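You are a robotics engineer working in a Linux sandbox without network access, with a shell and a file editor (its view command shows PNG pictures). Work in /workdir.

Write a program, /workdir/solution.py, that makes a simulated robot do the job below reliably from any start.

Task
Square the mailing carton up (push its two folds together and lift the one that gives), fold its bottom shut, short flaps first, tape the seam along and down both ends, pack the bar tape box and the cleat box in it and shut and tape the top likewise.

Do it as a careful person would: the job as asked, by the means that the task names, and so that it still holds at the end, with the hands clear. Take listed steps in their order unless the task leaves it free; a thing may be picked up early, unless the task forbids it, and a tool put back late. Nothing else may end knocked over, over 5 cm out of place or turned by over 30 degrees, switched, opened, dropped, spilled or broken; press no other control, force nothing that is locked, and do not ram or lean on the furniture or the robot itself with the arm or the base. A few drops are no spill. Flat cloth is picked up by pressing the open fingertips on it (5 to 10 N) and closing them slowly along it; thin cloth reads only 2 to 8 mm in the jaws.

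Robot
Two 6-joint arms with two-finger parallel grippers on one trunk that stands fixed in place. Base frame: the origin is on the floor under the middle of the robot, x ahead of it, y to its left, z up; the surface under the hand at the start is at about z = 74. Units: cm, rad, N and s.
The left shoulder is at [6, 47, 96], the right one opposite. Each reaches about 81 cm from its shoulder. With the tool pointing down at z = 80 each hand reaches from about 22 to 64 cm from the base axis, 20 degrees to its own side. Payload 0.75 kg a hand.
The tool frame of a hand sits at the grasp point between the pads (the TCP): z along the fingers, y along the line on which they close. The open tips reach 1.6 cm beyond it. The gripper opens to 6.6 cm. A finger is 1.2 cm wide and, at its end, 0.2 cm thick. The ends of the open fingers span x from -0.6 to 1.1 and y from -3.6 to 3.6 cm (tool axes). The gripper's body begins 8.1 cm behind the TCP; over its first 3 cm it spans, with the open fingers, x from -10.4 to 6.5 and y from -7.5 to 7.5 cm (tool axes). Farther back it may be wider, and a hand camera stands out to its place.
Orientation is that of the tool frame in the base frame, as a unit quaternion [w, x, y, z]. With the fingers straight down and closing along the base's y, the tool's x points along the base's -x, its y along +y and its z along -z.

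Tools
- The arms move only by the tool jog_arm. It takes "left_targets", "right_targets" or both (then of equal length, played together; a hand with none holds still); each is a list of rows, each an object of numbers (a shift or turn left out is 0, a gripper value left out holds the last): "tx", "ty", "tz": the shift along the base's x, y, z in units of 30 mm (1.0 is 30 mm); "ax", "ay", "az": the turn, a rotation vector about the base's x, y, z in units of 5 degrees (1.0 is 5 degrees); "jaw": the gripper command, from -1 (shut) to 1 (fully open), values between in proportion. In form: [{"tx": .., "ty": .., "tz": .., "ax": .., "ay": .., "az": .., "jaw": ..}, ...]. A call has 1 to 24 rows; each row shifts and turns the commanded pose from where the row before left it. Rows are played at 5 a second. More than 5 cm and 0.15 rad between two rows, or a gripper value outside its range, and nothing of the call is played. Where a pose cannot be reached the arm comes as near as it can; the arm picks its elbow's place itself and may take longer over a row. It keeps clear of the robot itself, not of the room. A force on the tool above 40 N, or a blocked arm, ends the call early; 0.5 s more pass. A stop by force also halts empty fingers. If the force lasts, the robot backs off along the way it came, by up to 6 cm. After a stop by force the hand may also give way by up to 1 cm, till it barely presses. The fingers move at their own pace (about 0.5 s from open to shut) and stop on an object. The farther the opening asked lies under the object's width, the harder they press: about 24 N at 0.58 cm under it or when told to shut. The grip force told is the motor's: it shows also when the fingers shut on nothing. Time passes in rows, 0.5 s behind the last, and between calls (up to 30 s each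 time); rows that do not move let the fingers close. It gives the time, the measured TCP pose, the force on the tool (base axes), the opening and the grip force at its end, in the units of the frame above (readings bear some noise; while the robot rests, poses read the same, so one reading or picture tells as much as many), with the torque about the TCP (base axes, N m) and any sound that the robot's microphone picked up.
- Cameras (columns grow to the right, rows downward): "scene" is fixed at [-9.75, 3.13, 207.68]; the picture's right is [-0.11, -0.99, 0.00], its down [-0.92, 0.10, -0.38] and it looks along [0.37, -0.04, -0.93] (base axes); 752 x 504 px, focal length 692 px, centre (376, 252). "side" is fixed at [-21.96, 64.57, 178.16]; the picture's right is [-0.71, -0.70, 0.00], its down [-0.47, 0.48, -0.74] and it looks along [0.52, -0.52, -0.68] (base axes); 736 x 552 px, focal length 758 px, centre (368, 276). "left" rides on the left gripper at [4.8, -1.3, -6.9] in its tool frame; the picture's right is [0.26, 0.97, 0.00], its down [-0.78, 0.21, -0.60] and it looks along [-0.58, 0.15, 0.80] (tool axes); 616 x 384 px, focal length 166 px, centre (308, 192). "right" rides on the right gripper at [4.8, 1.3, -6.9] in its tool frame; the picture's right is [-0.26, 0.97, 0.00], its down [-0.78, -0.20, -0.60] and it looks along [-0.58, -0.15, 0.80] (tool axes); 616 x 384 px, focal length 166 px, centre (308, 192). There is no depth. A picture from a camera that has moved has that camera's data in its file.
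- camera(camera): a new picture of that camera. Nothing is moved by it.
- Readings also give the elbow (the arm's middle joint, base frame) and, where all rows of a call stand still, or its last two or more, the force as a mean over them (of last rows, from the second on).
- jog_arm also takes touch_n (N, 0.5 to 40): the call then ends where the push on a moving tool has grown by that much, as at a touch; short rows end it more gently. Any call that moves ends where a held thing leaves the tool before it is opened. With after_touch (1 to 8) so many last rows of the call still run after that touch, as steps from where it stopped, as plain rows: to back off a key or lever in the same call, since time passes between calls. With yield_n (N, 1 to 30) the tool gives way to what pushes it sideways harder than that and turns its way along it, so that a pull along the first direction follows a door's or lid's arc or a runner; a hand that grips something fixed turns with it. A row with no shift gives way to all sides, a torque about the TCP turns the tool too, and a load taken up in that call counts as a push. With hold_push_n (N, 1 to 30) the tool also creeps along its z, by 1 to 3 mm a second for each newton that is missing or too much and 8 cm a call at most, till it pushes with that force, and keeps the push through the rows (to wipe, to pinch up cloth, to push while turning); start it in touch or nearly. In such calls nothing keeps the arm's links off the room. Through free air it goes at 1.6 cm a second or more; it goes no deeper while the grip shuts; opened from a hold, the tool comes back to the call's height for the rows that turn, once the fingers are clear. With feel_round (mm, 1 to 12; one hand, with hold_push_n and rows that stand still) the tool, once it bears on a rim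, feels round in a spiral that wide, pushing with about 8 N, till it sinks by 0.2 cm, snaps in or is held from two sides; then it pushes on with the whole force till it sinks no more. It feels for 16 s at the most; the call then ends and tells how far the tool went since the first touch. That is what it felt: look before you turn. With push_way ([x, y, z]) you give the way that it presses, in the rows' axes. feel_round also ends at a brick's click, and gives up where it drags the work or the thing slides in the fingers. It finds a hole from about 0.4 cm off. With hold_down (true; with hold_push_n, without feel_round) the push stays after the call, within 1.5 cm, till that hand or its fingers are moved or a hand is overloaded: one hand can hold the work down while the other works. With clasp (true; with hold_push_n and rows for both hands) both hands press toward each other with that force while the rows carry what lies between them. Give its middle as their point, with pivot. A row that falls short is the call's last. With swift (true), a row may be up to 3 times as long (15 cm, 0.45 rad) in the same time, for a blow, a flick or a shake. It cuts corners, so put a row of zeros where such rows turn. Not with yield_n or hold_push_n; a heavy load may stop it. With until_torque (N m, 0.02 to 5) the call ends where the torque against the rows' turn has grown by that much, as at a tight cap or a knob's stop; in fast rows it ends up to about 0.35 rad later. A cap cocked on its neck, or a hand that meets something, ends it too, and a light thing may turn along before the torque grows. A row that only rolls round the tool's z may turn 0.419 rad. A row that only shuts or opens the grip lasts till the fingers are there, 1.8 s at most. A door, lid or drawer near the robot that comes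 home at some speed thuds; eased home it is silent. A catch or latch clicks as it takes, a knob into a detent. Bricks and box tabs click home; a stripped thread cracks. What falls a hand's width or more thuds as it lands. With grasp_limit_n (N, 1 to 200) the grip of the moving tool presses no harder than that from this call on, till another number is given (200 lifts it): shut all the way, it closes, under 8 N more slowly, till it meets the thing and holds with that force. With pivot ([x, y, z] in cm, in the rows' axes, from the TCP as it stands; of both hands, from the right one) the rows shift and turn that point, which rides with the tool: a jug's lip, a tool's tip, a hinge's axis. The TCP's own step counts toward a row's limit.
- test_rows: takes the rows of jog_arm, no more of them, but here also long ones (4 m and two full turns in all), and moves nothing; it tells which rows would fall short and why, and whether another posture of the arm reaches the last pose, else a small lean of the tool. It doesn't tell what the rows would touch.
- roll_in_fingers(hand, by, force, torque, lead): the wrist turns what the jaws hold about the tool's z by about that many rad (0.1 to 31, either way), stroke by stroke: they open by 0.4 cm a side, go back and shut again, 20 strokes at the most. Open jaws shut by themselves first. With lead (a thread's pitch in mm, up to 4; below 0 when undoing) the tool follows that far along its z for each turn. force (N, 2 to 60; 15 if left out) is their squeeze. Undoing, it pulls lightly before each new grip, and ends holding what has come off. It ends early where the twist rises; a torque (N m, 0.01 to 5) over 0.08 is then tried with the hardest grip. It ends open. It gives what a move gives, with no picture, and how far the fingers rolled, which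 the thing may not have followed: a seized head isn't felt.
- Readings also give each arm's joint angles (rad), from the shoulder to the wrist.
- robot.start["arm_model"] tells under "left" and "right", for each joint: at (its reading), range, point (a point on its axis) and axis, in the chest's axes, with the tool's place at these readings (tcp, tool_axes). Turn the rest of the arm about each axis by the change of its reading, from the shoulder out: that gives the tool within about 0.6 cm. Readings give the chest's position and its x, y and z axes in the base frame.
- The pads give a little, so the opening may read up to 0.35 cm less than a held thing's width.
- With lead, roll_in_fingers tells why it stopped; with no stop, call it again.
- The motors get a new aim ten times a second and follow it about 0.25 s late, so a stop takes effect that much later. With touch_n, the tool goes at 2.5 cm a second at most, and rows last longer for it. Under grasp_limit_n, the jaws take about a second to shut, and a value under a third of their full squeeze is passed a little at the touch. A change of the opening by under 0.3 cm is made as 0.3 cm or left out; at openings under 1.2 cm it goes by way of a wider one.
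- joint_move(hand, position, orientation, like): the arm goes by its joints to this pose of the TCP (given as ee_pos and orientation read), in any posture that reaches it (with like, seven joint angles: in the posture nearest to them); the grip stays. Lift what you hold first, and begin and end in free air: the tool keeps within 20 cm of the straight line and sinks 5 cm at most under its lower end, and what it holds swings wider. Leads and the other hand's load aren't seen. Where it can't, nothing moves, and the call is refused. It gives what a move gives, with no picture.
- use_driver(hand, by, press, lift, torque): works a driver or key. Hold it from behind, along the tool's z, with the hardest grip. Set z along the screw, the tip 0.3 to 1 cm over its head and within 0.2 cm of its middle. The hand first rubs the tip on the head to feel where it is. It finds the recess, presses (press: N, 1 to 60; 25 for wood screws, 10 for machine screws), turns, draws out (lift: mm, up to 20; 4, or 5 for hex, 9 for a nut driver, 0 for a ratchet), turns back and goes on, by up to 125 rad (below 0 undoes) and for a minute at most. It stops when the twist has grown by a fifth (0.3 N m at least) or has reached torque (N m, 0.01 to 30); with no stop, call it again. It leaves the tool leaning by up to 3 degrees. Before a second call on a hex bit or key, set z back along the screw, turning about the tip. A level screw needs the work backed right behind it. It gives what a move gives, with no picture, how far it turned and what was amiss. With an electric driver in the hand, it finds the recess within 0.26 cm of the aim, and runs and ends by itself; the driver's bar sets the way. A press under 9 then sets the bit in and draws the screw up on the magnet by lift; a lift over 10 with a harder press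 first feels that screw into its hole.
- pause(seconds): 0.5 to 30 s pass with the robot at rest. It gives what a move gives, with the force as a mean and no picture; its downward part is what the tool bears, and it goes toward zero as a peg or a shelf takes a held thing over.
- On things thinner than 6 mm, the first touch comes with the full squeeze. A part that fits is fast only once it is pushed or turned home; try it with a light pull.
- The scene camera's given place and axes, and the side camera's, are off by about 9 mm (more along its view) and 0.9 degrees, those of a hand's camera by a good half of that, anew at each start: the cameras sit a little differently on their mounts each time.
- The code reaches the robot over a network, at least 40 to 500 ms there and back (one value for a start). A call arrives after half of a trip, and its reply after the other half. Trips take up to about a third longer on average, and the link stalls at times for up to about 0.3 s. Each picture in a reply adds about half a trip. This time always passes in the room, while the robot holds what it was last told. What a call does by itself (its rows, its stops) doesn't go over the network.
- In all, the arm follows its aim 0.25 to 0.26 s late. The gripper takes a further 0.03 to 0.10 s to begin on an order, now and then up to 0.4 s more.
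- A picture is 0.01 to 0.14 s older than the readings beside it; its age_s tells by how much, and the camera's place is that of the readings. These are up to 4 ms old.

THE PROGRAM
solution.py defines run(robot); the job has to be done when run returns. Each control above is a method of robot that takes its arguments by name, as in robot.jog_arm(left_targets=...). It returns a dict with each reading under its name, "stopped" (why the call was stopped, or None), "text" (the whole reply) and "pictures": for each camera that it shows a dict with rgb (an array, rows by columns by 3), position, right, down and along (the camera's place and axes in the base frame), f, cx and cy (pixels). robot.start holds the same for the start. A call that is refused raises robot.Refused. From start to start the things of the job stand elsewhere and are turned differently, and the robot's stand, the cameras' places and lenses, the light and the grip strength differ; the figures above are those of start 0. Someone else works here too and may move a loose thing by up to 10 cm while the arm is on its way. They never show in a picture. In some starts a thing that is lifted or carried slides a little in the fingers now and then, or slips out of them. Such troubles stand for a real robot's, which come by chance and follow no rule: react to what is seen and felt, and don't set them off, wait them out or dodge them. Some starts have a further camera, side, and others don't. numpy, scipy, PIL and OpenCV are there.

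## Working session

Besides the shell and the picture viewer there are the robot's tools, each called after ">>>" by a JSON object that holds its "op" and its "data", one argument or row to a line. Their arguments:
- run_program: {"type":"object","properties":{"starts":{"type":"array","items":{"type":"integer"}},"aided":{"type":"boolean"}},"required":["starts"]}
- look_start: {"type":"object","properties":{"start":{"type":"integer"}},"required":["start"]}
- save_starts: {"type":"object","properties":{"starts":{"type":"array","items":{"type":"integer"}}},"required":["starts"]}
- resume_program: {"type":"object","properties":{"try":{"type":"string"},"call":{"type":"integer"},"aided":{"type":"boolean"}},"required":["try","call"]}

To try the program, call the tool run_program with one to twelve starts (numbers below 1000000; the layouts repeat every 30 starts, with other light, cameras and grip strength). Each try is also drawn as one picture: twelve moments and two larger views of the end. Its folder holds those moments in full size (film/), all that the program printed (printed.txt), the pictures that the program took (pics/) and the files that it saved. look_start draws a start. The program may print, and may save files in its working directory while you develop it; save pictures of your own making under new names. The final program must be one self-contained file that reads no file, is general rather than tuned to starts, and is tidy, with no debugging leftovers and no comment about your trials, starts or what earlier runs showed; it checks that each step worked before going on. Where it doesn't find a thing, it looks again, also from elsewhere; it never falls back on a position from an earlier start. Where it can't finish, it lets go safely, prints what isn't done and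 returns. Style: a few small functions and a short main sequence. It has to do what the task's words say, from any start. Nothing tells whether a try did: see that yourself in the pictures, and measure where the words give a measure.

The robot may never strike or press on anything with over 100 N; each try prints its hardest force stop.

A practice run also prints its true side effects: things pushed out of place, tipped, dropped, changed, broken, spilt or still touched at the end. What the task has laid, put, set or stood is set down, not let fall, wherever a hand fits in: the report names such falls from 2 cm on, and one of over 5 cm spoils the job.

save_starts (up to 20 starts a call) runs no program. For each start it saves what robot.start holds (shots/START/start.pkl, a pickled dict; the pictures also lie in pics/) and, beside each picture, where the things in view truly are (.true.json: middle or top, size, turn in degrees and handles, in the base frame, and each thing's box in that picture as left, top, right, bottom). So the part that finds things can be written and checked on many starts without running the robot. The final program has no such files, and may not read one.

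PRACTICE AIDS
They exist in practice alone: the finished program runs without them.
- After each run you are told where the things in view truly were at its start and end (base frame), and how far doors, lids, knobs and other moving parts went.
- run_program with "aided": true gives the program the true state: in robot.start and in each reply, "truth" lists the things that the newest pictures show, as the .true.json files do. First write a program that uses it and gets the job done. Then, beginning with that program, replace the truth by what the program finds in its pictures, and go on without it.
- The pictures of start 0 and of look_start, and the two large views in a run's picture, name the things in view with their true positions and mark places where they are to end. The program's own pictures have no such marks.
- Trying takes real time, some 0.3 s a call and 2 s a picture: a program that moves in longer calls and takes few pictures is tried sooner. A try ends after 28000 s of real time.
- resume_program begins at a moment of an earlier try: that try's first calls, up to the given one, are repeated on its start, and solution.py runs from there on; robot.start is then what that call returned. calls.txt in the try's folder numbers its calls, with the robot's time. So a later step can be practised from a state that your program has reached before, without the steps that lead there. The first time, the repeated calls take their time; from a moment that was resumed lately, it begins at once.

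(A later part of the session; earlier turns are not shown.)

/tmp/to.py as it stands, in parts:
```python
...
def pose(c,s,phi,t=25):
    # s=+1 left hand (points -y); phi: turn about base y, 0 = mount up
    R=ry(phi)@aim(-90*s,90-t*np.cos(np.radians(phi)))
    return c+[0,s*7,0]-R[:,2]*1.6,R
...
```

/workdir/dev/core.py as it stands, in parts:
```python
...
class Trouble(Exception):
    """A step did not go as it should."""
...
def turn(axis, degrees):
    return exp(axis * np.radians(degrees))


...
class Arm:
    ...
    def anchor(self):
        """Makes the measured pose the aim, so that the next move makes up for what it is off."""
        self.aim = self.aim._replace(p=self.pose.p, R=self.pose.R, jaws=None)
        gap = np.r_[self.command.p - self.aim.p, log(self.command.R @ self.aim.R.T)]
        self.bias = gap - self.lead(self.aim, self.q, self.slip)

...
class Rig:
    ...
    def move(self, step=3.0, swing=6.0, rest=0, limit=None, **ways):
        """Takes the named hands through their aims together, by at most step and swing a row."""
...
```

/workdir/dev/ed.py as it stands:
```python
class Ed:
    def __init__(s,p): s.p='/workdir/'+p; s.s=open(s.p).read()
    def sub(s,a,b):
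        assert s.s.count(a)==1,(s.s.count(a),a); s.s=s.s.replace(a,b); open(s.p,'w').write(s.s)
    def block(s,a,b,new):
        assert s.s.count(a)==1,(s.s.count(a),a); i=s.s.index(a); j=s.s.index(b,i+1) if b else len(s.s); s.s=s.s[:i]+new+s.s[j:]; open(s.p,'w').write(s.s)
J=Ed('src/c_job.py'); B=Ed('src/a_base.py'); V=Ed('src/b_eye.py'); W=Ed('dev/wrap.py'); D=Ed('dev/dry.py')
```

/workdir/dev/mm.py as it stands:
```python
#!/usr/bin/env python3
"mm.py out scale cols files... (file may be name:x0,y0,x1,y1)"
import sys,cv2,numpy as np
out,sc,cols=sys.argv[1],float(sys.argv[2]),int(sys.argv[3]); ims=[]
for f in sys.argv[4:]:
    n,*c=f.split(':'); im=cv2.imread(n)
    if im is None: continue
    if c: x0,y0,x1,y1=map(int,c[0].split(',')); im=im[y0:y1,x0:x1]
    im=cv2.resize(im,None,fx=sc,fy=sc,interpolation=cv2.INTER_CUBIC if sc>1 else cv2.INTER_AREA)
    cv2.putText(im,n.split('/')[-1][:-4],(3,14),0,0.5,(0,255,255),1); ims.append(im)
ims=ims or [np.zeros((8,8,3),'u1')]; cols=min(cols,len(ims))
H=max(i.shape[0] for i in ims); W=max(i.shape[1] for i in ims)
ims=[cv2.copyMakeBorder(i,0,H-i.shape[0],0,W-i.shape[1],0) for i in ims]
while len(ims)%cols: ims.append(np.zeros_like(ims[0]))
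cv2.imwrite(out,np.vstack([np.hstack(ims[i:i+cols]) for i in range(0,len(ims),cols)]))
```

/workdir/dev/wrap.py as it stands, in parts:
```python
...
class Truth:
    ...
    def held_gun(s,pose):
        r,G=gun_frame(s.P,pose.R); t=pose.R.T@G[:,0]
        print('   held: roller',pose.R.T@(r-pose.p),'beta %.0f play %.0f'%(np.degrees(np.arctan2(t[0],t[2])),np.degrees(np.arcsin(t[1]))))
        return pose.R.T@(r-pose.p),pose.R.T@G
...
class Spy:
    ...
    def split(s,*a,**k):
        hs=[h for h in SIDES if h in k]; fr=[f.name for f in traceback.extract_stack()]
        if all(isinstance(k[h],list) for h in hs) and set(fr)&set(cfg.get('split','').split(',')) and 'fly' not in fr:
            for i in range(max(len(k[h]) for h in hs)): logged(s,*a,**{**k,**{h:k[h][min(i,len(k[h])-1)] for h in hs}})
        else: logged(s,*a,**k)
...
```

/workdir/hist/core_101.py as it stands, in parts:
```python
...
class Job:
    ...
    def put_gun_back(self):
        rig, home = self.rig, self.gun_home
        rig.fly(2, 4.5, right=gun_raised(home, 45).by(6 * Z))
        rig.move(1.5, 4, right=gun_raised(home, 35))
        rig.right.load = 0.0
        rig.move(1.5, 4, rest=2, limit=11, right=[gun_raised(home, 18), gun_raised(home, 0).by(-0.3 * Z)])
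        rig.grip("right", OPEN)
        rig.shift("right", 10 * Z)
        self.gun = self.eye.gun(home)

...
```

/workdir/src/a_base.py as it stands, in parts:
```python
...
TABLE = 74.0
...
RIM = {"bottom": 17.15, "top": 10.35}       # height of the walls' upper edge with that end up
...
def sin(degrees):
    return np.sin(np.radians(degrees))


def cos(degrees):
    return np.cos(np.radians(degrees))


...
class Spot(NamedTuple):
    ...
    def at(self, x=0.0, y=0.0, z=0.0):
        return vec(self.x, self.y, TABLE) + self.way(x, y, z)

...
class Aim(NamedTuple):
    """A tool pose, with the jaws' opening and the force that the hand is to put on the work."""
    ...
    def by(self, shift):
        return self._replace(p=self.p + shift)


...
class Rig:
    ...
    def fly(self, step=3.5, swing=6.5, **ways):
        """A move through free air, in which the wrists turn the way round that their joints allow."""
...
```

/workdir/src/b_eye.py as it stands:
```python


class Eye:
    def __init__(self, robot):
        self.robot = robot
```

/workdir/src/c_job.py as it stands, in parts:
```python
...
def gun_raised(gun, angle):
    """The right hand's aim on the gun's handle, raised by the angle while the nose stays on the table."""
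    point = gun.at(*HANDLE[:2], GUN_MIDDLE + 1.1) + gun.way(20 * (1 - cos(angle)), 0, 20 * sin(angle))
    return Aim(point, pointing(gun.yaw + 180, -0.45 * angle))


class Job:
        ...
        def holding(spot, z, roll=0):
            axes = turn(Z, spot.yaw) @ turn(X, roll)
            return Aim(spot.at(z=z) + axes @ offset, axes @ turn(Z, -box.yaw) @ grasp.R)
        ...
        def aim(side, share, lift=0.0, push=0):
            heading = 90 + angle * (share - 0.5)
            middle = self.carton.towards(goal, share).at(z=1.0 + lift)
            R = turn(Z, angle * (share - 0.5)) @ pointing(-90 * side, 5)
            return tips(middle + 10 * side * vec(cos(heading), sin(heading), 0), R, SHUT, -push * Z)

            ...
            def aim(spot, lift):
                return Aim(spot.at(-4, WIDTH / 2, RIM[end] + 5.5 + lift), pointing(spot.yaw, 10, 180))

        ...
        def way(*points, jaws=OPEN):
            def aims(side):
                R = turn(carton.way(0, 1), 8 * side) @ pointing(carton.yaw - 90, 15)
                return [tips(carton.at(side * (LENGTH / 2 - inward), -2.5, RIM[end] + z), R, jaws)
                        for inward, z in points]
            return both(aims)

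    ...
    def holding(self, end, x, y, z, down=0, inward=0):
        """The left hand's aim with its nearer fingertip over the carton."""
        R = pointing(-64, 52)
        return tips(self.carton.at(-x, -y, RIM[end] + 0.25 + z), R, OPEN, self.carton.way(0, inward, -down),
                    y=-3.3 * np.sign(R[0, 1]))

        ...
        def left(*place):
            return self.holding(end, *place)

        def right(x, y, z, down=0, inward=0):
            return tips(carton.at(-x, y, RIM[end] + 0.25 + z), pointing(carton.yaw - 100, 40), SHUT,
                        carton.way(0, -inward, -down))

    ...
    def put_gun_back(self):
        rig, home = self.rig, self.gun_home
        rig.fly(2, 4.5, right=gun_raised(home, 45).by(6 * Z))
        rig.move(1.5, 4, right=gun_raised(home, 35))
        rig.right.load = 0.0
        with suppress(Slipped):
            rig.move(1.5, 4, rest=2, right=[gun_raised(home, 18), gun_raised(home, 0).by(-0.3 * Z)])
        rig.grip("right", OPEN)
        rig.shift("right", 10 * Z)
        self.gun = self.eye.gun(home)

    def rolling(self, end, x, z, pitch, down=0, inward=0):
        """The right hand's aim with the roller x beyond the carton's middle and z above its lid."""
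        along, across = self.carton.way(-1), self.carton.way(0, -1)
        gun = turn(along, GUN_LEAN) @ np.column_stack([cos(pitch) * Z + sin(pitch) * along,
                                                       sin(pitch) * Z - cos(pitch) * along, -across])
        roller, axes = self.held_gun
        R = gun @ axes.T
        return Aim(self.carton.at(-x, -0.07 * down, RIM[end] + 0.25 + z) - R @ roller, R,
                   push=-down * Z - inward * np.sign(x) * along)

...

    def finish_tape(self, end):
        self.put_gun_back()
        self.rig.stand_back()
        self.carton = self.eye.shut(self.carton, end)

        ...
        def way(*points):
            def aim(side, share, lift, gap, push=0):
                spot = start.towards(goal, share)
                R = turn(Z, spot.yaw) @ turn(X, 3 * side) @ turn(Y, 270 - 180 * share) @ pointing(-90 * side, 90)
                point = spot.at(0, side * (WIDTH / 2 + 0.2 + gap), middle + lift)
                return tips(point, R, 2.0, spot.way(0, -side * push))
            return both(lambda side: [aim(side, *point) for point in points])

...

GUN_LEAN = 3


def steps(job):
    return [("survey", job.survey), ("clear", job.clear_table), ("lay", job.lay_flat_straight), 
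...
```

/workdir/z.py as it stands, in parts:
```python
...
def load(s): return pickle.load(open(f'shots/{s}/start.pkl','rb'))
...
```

View /workdir/m.png

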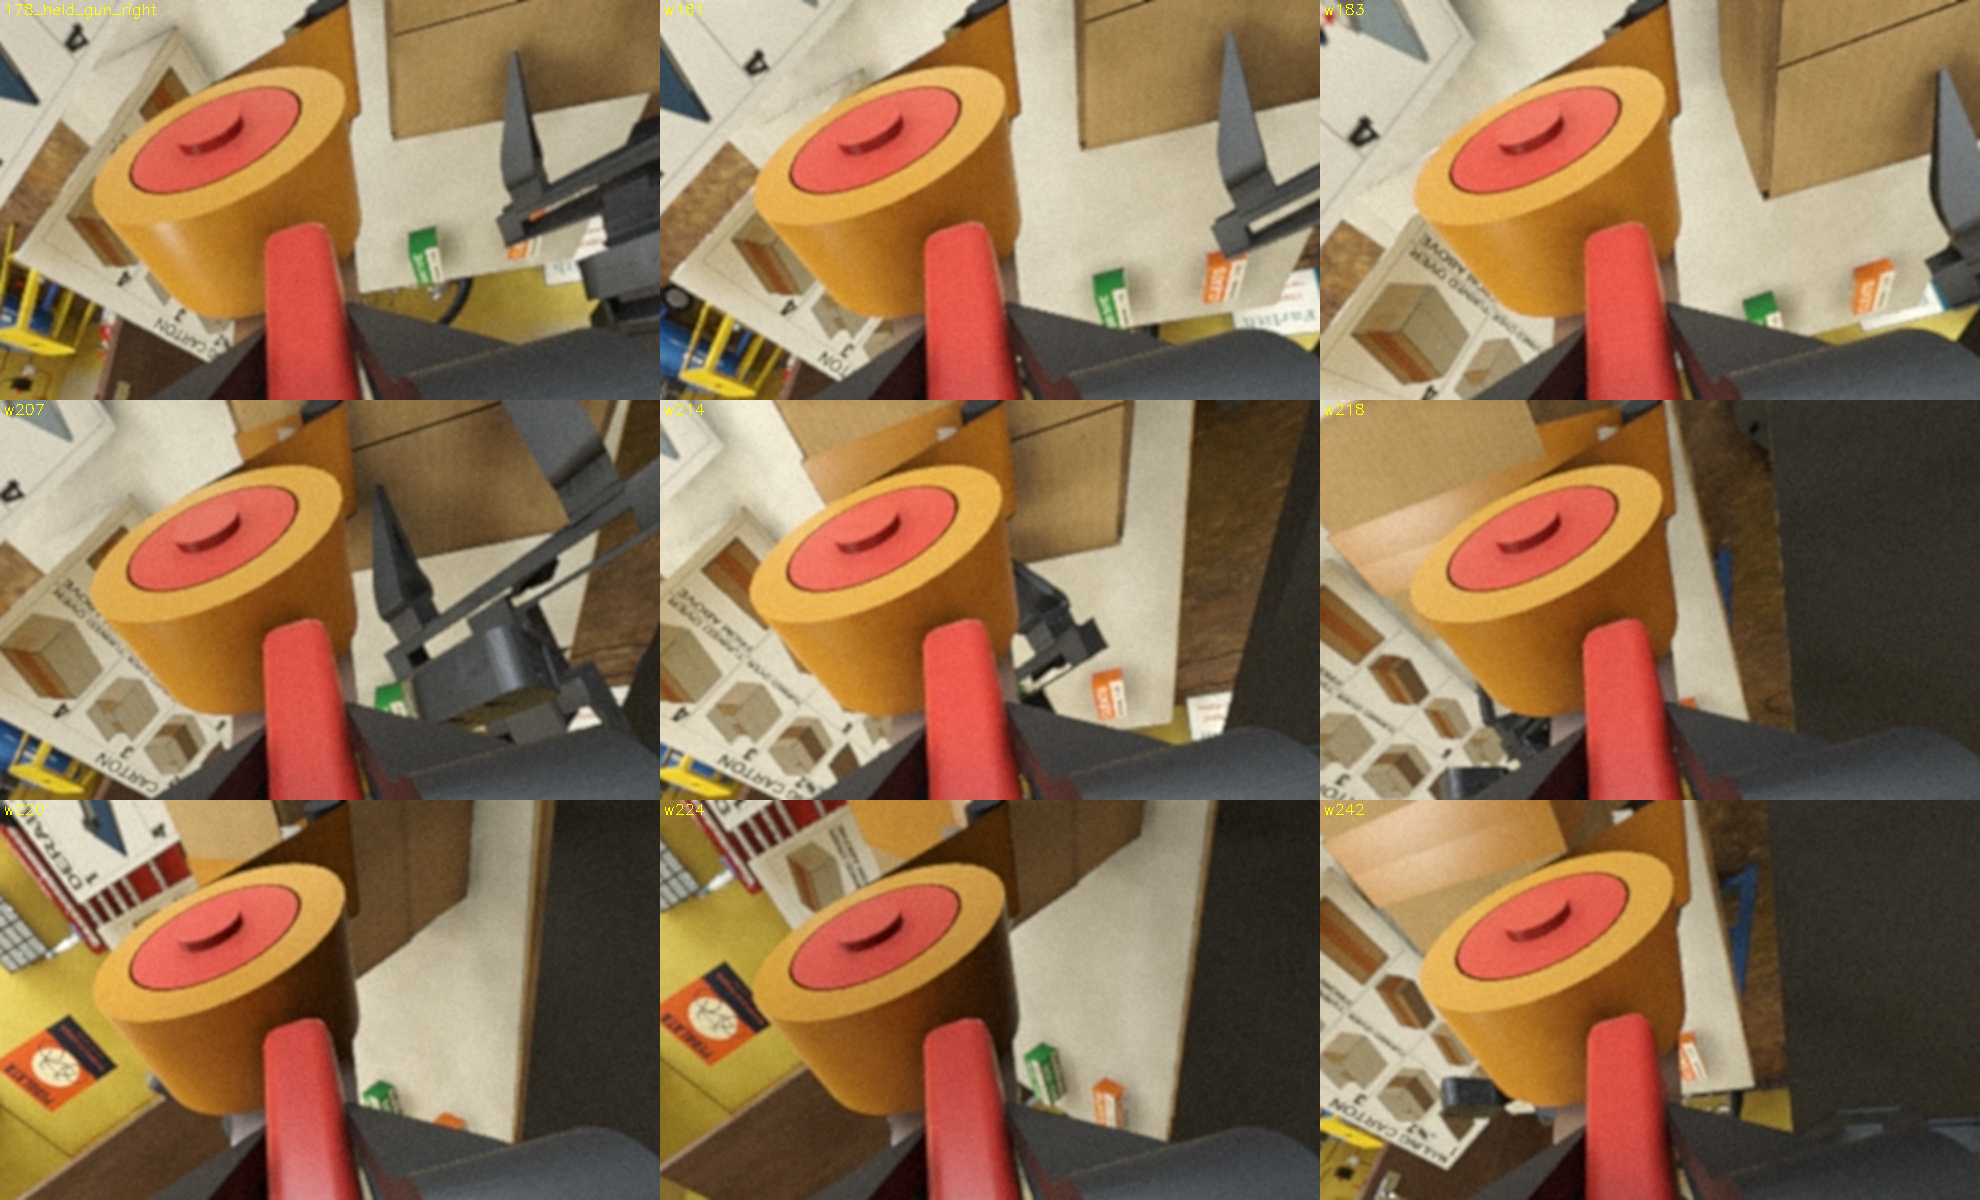

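```bash
cd /workdir && PYTHONPATH=dev python3 - <<'E'
from ed import *
J.block('''    def rolling(self''','''    def finish_tape(self''','''    def rolling(self, end, x, z, pitch, down=0):
        """The right hand's aim with the roller x beyond the carton's middle and z above its lid."""
        along, across = self.carton.way(-1), self.carton.way(0, -1)
        gun = turn(along, 3) @ np.column_stack([cos(pitch) * Z + sin(pitch) * along,
                                                sin(pitch) * Z - cos(pitch) * along, -across])
        roller, axes = self.held_gun
        R = gun @ axes.T
        return Aim(self.carton.at(-x, 0, RIM[end] + 0.25 + z) - R @ roller, R, push=-down * Z)

    def roll(self, end, *points):
        """Takes the roller through the points, and steers against what has pushed it off the seam."""
        arm, across = self.rig.right, self.carton.way(0, 1)
        self.rig.move(1.0, 3.0, rest=2, right=[self.rolling(end, *point) for point in points])
        aside = (arm.pose.p - arm.aim.p + (arm.pose.R - arm.aim.R) @ self.held_gun[0]) @ across
        arm.bias[:3] -= 0.7 * aside * across

    def sight_roller(self, end):
        self.held_gun = self.eye.held_gun(self.rig.right.pose, self.carton, end)

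    def press_on_wall(self, end, x, z, pitch):
        """Moves the roller in from x till the wrist feels it press with 5 N; tells the x aimed at."""
        arm, inward = self.rig.right, -np.sign(x)
        self.roll(end, (x - 2.5 * inward, z, pitch))
        arm.anchor()
        self.roll(end, (x, z, pitch))
        free = arm.torque
        for x in x + inward * np.arange(2, 10, 0.6):
            self.roll(end, (x, z, pitch))
            lever = (arm.pose.p[2] - TABLE - RIM[end] - z) / 100
            if abs((arm.torque - free) @ self.carton.way(0, 1)) > 5.2 * lever:
                return x
        raise Trouble("the roller does not meet the end wall")

    def roll_lid(self, end, stops):
        """Rolls along the seam, and keeps the pressure by following the lid's height as it is felt."""
        arm, z = self.rig.right, 1.2
        for x in stops:
            self.roll(end, (x, z, 163, 12))
            if x > -7:
                z += np.clip(arm.pose.p[2] - arm.aim.p[2], -1, 1)
        return z - 1.2

    def tape(self, end):
        rig = self.rig
        self.held_gun = HELD_GUN
        rig.fly(2, 4.5, right=[self.rolling(end, 14, 5, 165).by(-18 * Y), self.rolling(end, 15, 4, 165)])
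        self.sight_roller(end)
        self.roll(end, (15.5, 2, 168))
        self.sight_roller(end)
        x = self.press_on_wall(end, 13.5, -4.6, 175)
        self.roll(end, (x, -3, 175))
        self.roll(end, (x, -1, 175))
        self.roll(end, (12, 2.4, 168), (8.5, 2.4, 165))
        self.roll_lid(end, (8, 5))
        rig.move(1.5, left=[self.holding(end, -3.5, -2.2, 2), self.holding(end, -1, 5, 2),
                            self.holding(end, -1, 5, 0, 20)])
        self.carton = self.eye.shut(self.carton, end)
        lid = self.roll_lid(end, (2, -2, -6, -14))
        self.roll(end, (-14.5, lid, 145), (-15.5, lid - 1, 120))
        self.sight_roller(end)
        x = self.press_on_wall(end, -13.5, -1, 120)
        self.roll(end, (x, -3.4, 120))
        self.roll(end, (-10, -5.5, 140), (-12, -5.5, 155), (-18, -3, 155), (-18, 5, 160))

''')
J.sub('''GUN_LEAN = 3


''','')
J.sub("rig.move(1.5, 4, rest=2, right=[gun_raised(home, 18)","rig.move(1.5, 4, rest=2, limit=11, right=[gun_raised(home, 18)")
E
python3 - <<'E'
import cv2,json,glob,numpy as np
o=[]
for n in (0,3,4,6,7,8,9,11):
    for cam in('scene','left'):
        f=glob.glob(f'/workdir/shots/{n}/pics/*{cam}.png')[0]; a=cv2.imread(f); T=json.load(open(f[:-4]+'.true.json'))['things']
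        for name in('bar tape box','cleat box'):
            t=[t for t in T if t['name']==name]
            if t:
                l,tp,r,b=t[0]['box']; cx,cy=(l+r)//2,(tp+b)//2; s=max(r-l,b-tp)//2+8
                c=cv2.getRectSubPix(a,(2*s,2*s),(cx,cy)); c=cv2.resize(c,(240,240),interpolation=cv2.INTER_CUBIC); cv2.putText(c,f"{n} {cam} {t[0]['yaw']}",(2,12),0,.45,(255,0,0))
            else: c=np.zeros((240,240,3),np.uint8)
            o.append(c)
cv2.imwrite('/workdir/m.png',np.vstack([np.hstack(o[i:i+8]) for i in range(0,32,8)]))
E
```

```text
Traceback (most recent call last):
  File "<stdin>", line 9, in <module>
KeyError: 'box'
```

View /workdir/m.png

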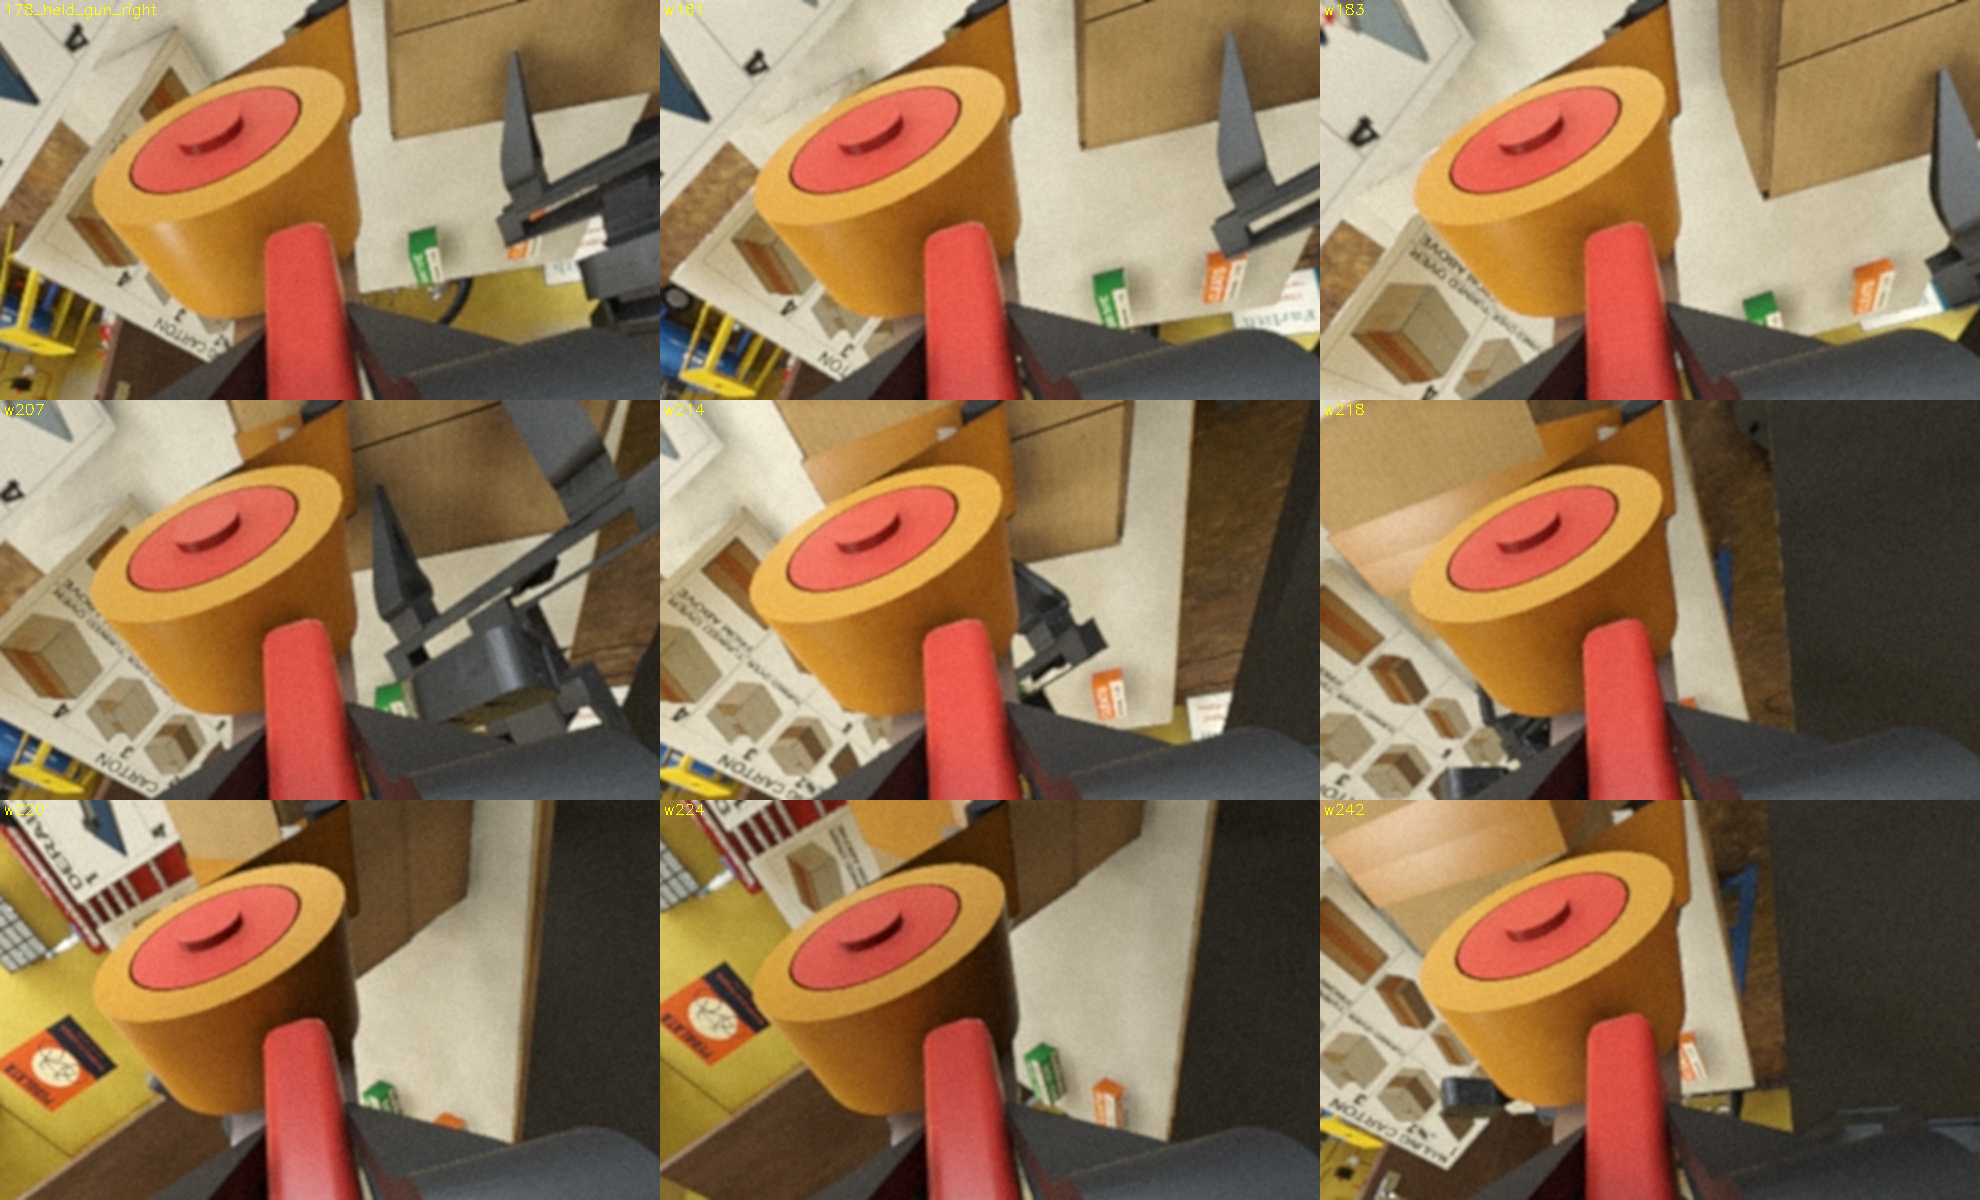

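```bash
cd /workdir && python3 - <<'E'
import cv2,json,glob,numpy as np
o=[]
for n in (0,3,4,6,7,8,9,11):
    for cam in('scene','left'):
        f=glob.glob(f'/workdir/shots/{n}/pics/*{cam}.png')[0]; a=cv2.imread(f); T=json.load(open(f[:-4]+'.true.json'))['things']
        for name in('bar tape box','cleat box'):
            t=[t for t in T if t['name']==name and 'box' in t]
            if t:
                l,tp,r,b=t[0]['box']; cx,cy=(l+r)//2,(tp+b)//2; s=max(r-l,b-tp)//2+8
                c=cv2.getRectSubPix(a,(2*s,2*s),(cx,cy)); c=cv2.resize(c,(200,200),interpolation=cv2.INTER_CUBIC); cv2.putText(c,f"{n} {cam} {t[0]['yaw']}",(2,12),0,.45,(255,0,0))
            else: c=np.zeros((200,200,3),np.uint8)
            o.append(c)
cv2.imwrite('/workdir/m.png',np.vstack([np.hstack(o[i:i+8]) for i in range(0,32,8)]))
E
ls runs/093_start9/*.png | xargs -n1 basename | tr '\n' ' '; ls runs/*/*.pk | sed 's/.*[0-9]_\([a-z_]*\)\.pk/\1/' | grep -v runs | sort | uniq -c
```

```text
002_survey_side.png 003_survey_scene.png 005_tips_side.png 006_tips_scene.png 008_tips_side.png 009_tips_scene.png 012_box.png 014_box.png 022_box.png 024_box.png 026_box.png 034_box.png 036_flat.png 041_flat.png 045_flat.png 049_flat.png 050_lying.png 086_lying.png 104_lying.png 106_lying.png 116_standing.png 124_standing.png 133_standing.png 140_shut.png 143_gun.png 145_gun.png 151_held_gun_right.png 152_held_gun_scene.png 156_held_gun_right.png 157_held_gun_scene.png 169_shut.png film.png trouble.png      76 box
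     57 flat
     28 gun
     18 held_gun
      7 held_gun_left
     29 held_gun_right
     29 held_gun_scene
      2 held_gun_side
     46 lying
     35 shut
     33 standing
      1 survey
     10 survey_scene
     10 survey_side
     18 tips_scene
     18 tips_side
```

View /workdir/m.png

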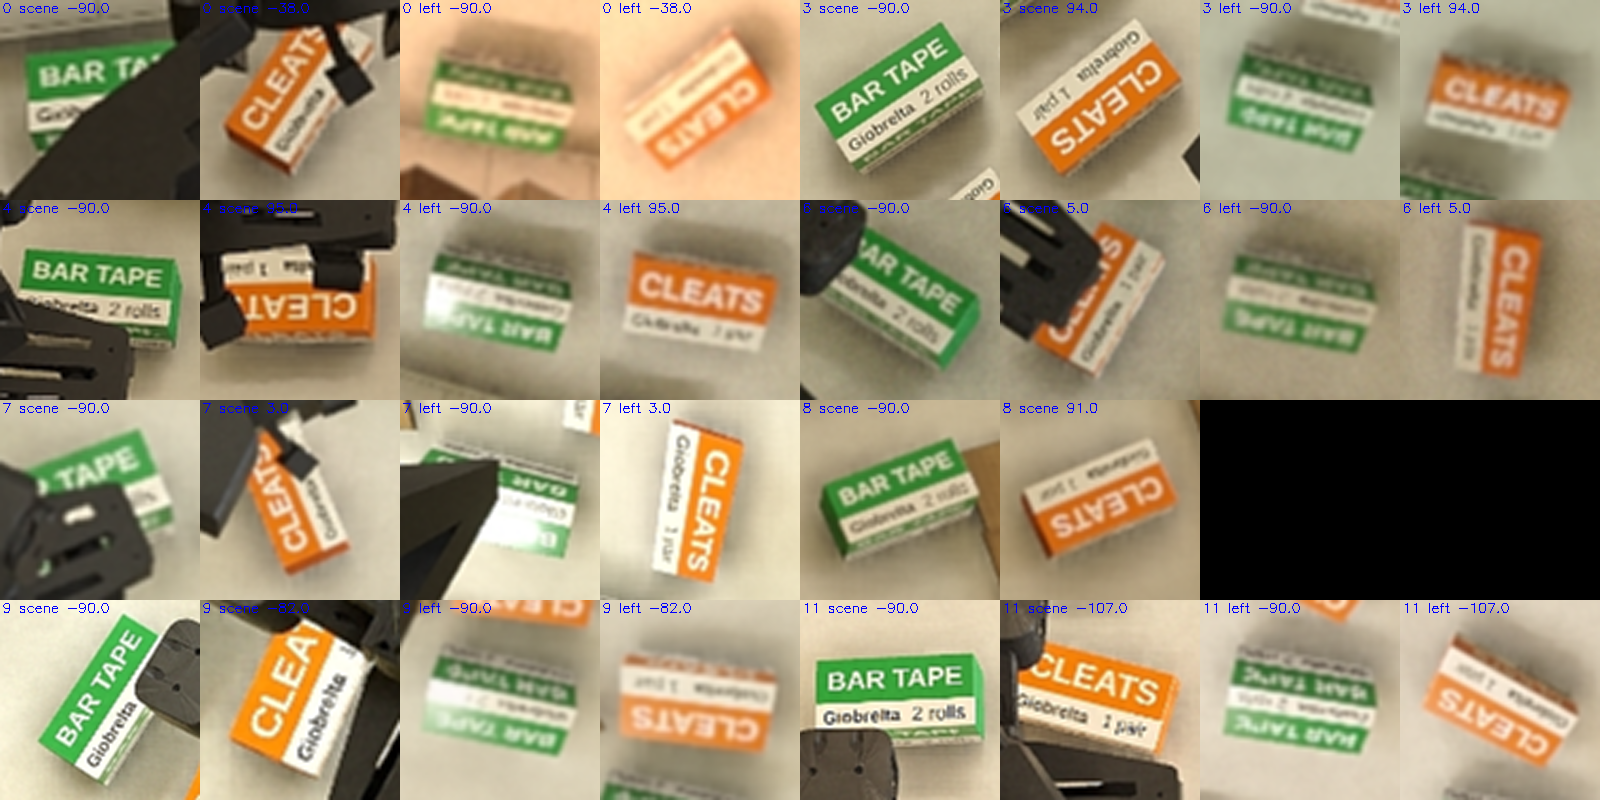

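```bash
cd /workdir && d=runs/093_start9; python3 dev/mm.py m.png 0.62 4 $d/012_box.png $d/014_box.png $d/022_box.png $d/026_box.png $d/143_gun.png $d/145_gun.png runs/102_start9/250_gun.png $d/034_box.png; cp m.png m2.png; python3 dev/mm.py m.png 0.62 4 $d/003_survey_scene.png $d/006_tips_scene.png $d/009_tips_scene.png $d/049_flat.png $d/086_lying.png $d/104_lying.png $d/116_standing.png $d/133_standing.png $d/140_shut.png $(ls runs/096_start9/*standing.png | head -3)
```

```text
(no output)
```

View /workdir/m2.png

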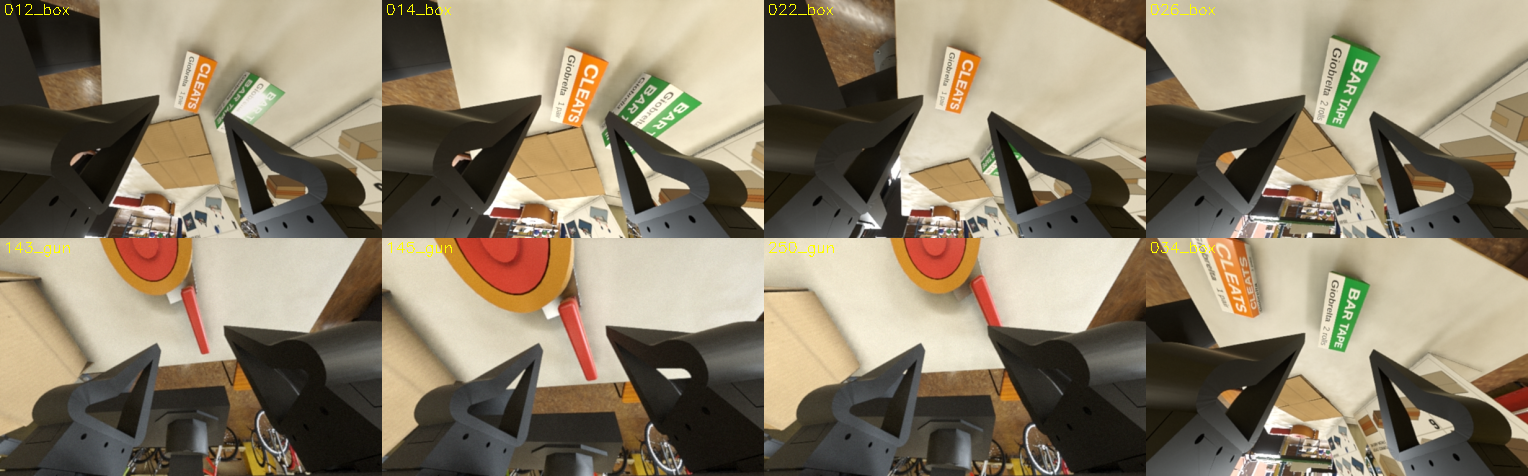

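View /workdir/m.png

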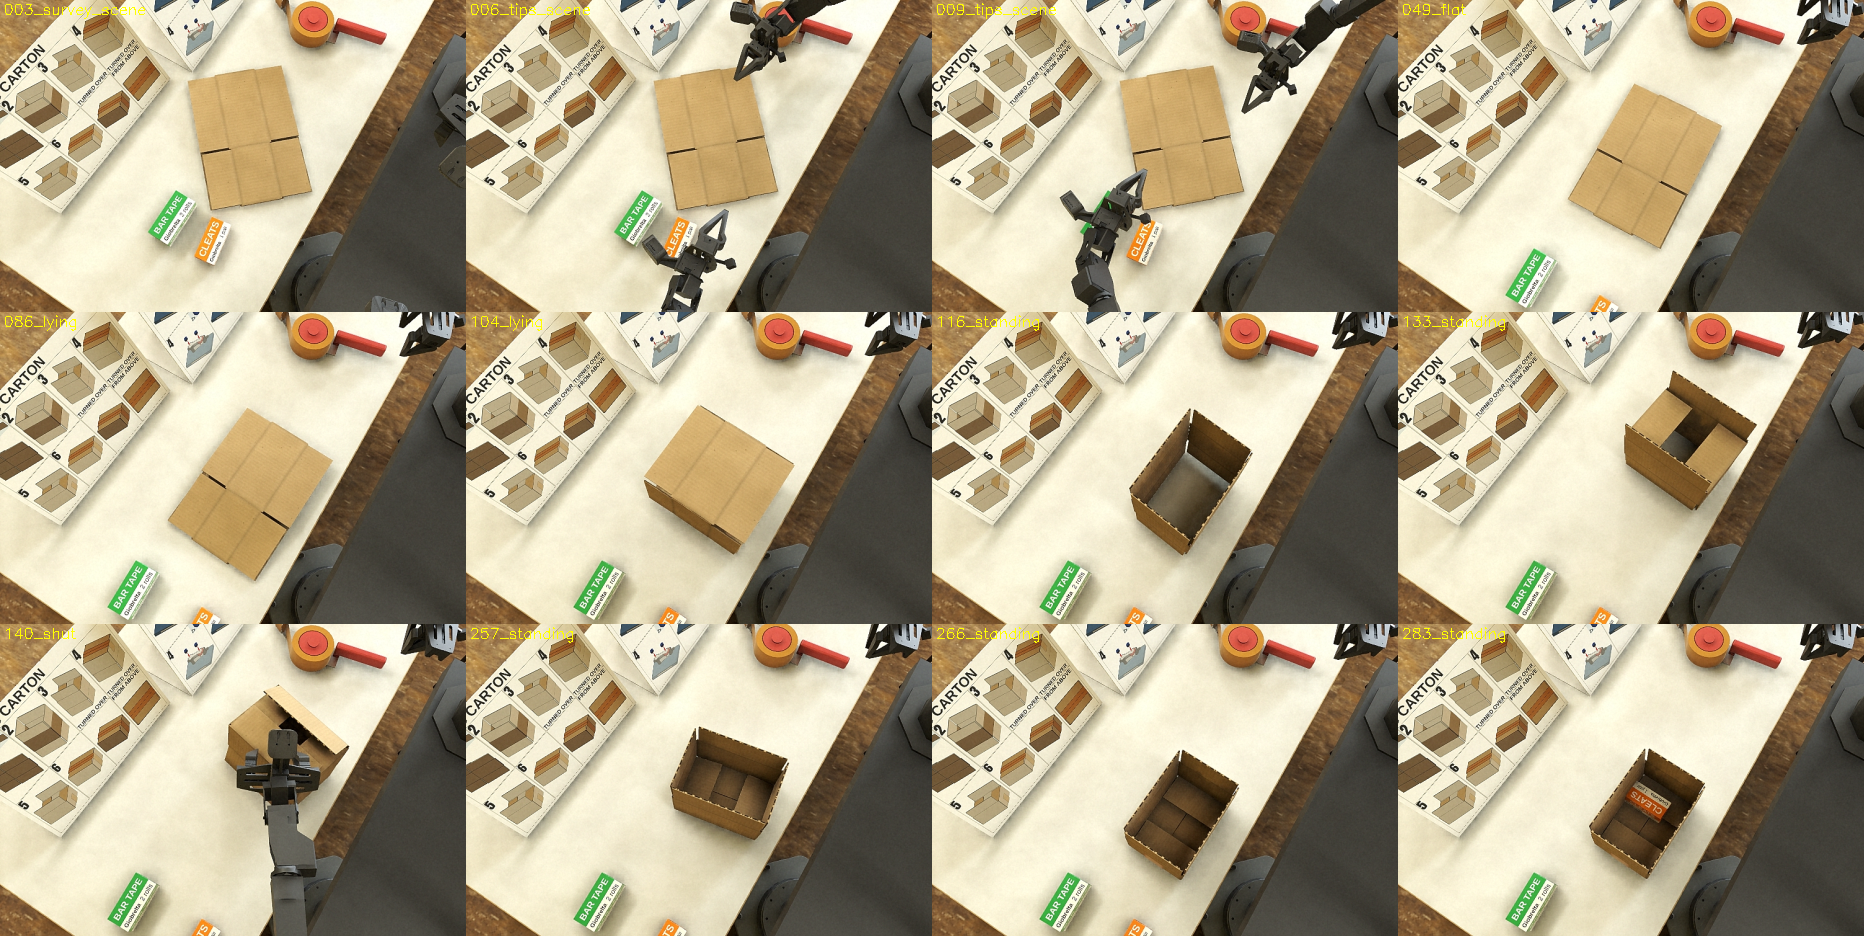

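```bash
cd /workdir && cat > dev/data.py <<'E'
"dataset access"
import cv2,json,glob,pickle,numpy as np,sys
sys.path.insert(0,'/workdir/dev')
def load(f):
    "picture dict, truth dict, extra"
    rgb=cv2.imread(f)[...,::-1].copy()
    if '/shots/' in f or f.startswith('shots'):
        n=f.split('/')[-3]; cam=f[:-4].split('_')[-1]; s=pickle.load(open(f'/workdir/shots/{n}/start.pkl','rb'))
        return s['pictures'][cam],{t['name']:t for t in json.load(open(f[:-4]+'.true.json'))['things']},dict(name=cam,start=s)
    import core
    d=pickle.load(open(f[:-4]+'.pk','rb')); p=dict(d['cam'],rgb=rgb); return p,d['truth'],d
def files(pat): return sorted(glob.glob('/workdir/'+pat))
def grid(ims,cols,name='/workdir/m.png'):
    h=max(i.shape[0] for i in ims); w=max(i.shape[1] for i in ims); ims=[cv2.copyMakeBorder(i,0,h-i.shape[0],0,w-i.shape[1],0) for i in ims]
    ims+=[ims[0]*0]*(-len(ims)%cols); cv2.imwrite(name,np.vstack([np.hstack(ims[i:i+cols]) for i in range(0,len(ims),cols)])[...,::-1])
E
dev/build; cat > /tmp/c.py <<'E'
from data import *
np.set_printoptions(precision=2,suppress=True,linewidth=200)
def proj(p,P):
    d=(np.array(P)-p['position'])@np.array([p['right'],p['down'],p['along']]).T
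    return d[...,:2]/d[...,2:]*p['f']+[p['cx'],p['cy']],d[...,2]
def white(p):
    G=np.stack(np.meshgrid(np.arange(33,56,1.),np.arange(-60,34,1.),[74.]),-1).reshape(-1,3); uv,z=proj(p,G); h,w=p['rgb'].shape[:2]
    ok=(z>1)&(uv[:,0]>0)&(uv[:,0]<w-1)&(uv[:,1]>0)&(uv[:,1]<h-1); c=p['rgb'][uv[ok,1].astype(int),uv[ok,0].astype(int)].astype(float)
    c=c[c[:,2]>=np.percentile(c[:,2],75)]; return np.median(c,0)
for n in range(0,30,2):
    s=''
    for cam in('scene','left','right'):
        p,T,_=load(files(f'shots/{n}/pics/*{cam}.png')[0]); w=white(p); s+=f' {cam} {w} {np.log(w[:2]/w[1:])}'
    print(n,s)
for f in files('runs/093_start9/*box.png')+files('runs/093_start9/*gun.png')+files('runs/102_start9/w2[0-4]0.png')+files('runs/102_start9/i_*.png')+files('runs/093_start9/*ing.png'):
    p,T,d=load(f); w=white(p); print(f.split('/')[-1],d['name'],w,np.log(w[:2]/w[1:]))
print([k for k in p])
E
PYTHONPATH=dev python3 /tmp/c.py
```

```text
Traceback (most recent call last):
  File "/tmp/c.py", line 1, in <module>
    from data import *
  File "/workdir/dev/data.py", line 2, in <module>
    import cv2,json,glob,pickle,numpy as np,sys
ModuleNotFoundError: No module named 'cv2'
```

```bash
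cd /workdir && cat > dev/t1.py <<'E'
from data import *
np.set_printoptions(precision=2,suppress=True,linewidth=200)
def chroma(rgb):
    L=np.log(cv2.GaussianBlur(rgb.astype(np.float32),(0,0),0.8)+6); uv=L[...,:2]-L[...,1:]; g=L[...,1]
    ok=(np.abs(uv-(0.06,0.16))<0.12).all(-1)&(g>4.6); ok&=g>=np.median(g[ok]); return uv-np.median(uv[ok],0),L.max(-1)-np.median(L.max(-1)[ok])
def hist(f):
    p,T,_=load(f); uv,l=chroma(p['rgb']); m=l>-1.6; H=np.zeros((300,300,3)); N=np.zeros((300,300))
    i=np.clip(((uv[m]+(1,.6))*110).astype(int),0,299); np.add.at(H,(299-i[:,1],i[:,0]),p['rgb'][m]); np.add.at(N,(299-i[:,1],i[:,0]),1)
    im=(H/np.maximum(N,1)[...,None]*(N>3)[...,None]).astype(np.uint8)
    for t in np.arange(-1,2,.5): cv2.line(im,(int((t+1)*110),0),(int((t+1)*110),299),(60,60,90)); cv2.line(im,(0,299-int((t+.6)*110)),(299,299-int((t+.6)*110)),(60,60,90))
    return np.hstack([cv2.resize(p['rgb'],(430,300)),im])
fs=[files(f'shots/{n}/pics/*scene.png')[0] for n in(0,7,9,14,11)]+[files('shots/0/pics/*left.png')[0],'runs/093_start9/133_standing.png','runs/102_start9/w224.png','runs/102_start9/i_bottom_near.png','runs/093_start9/014_box.png',files('runs/072*/221_shut.png')[0],files('runs/072*/i_near.png')[0]]
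grid([hist(f) for f in fs],3)
E
python3 dev/t1.py
```

```text
(no output)
```

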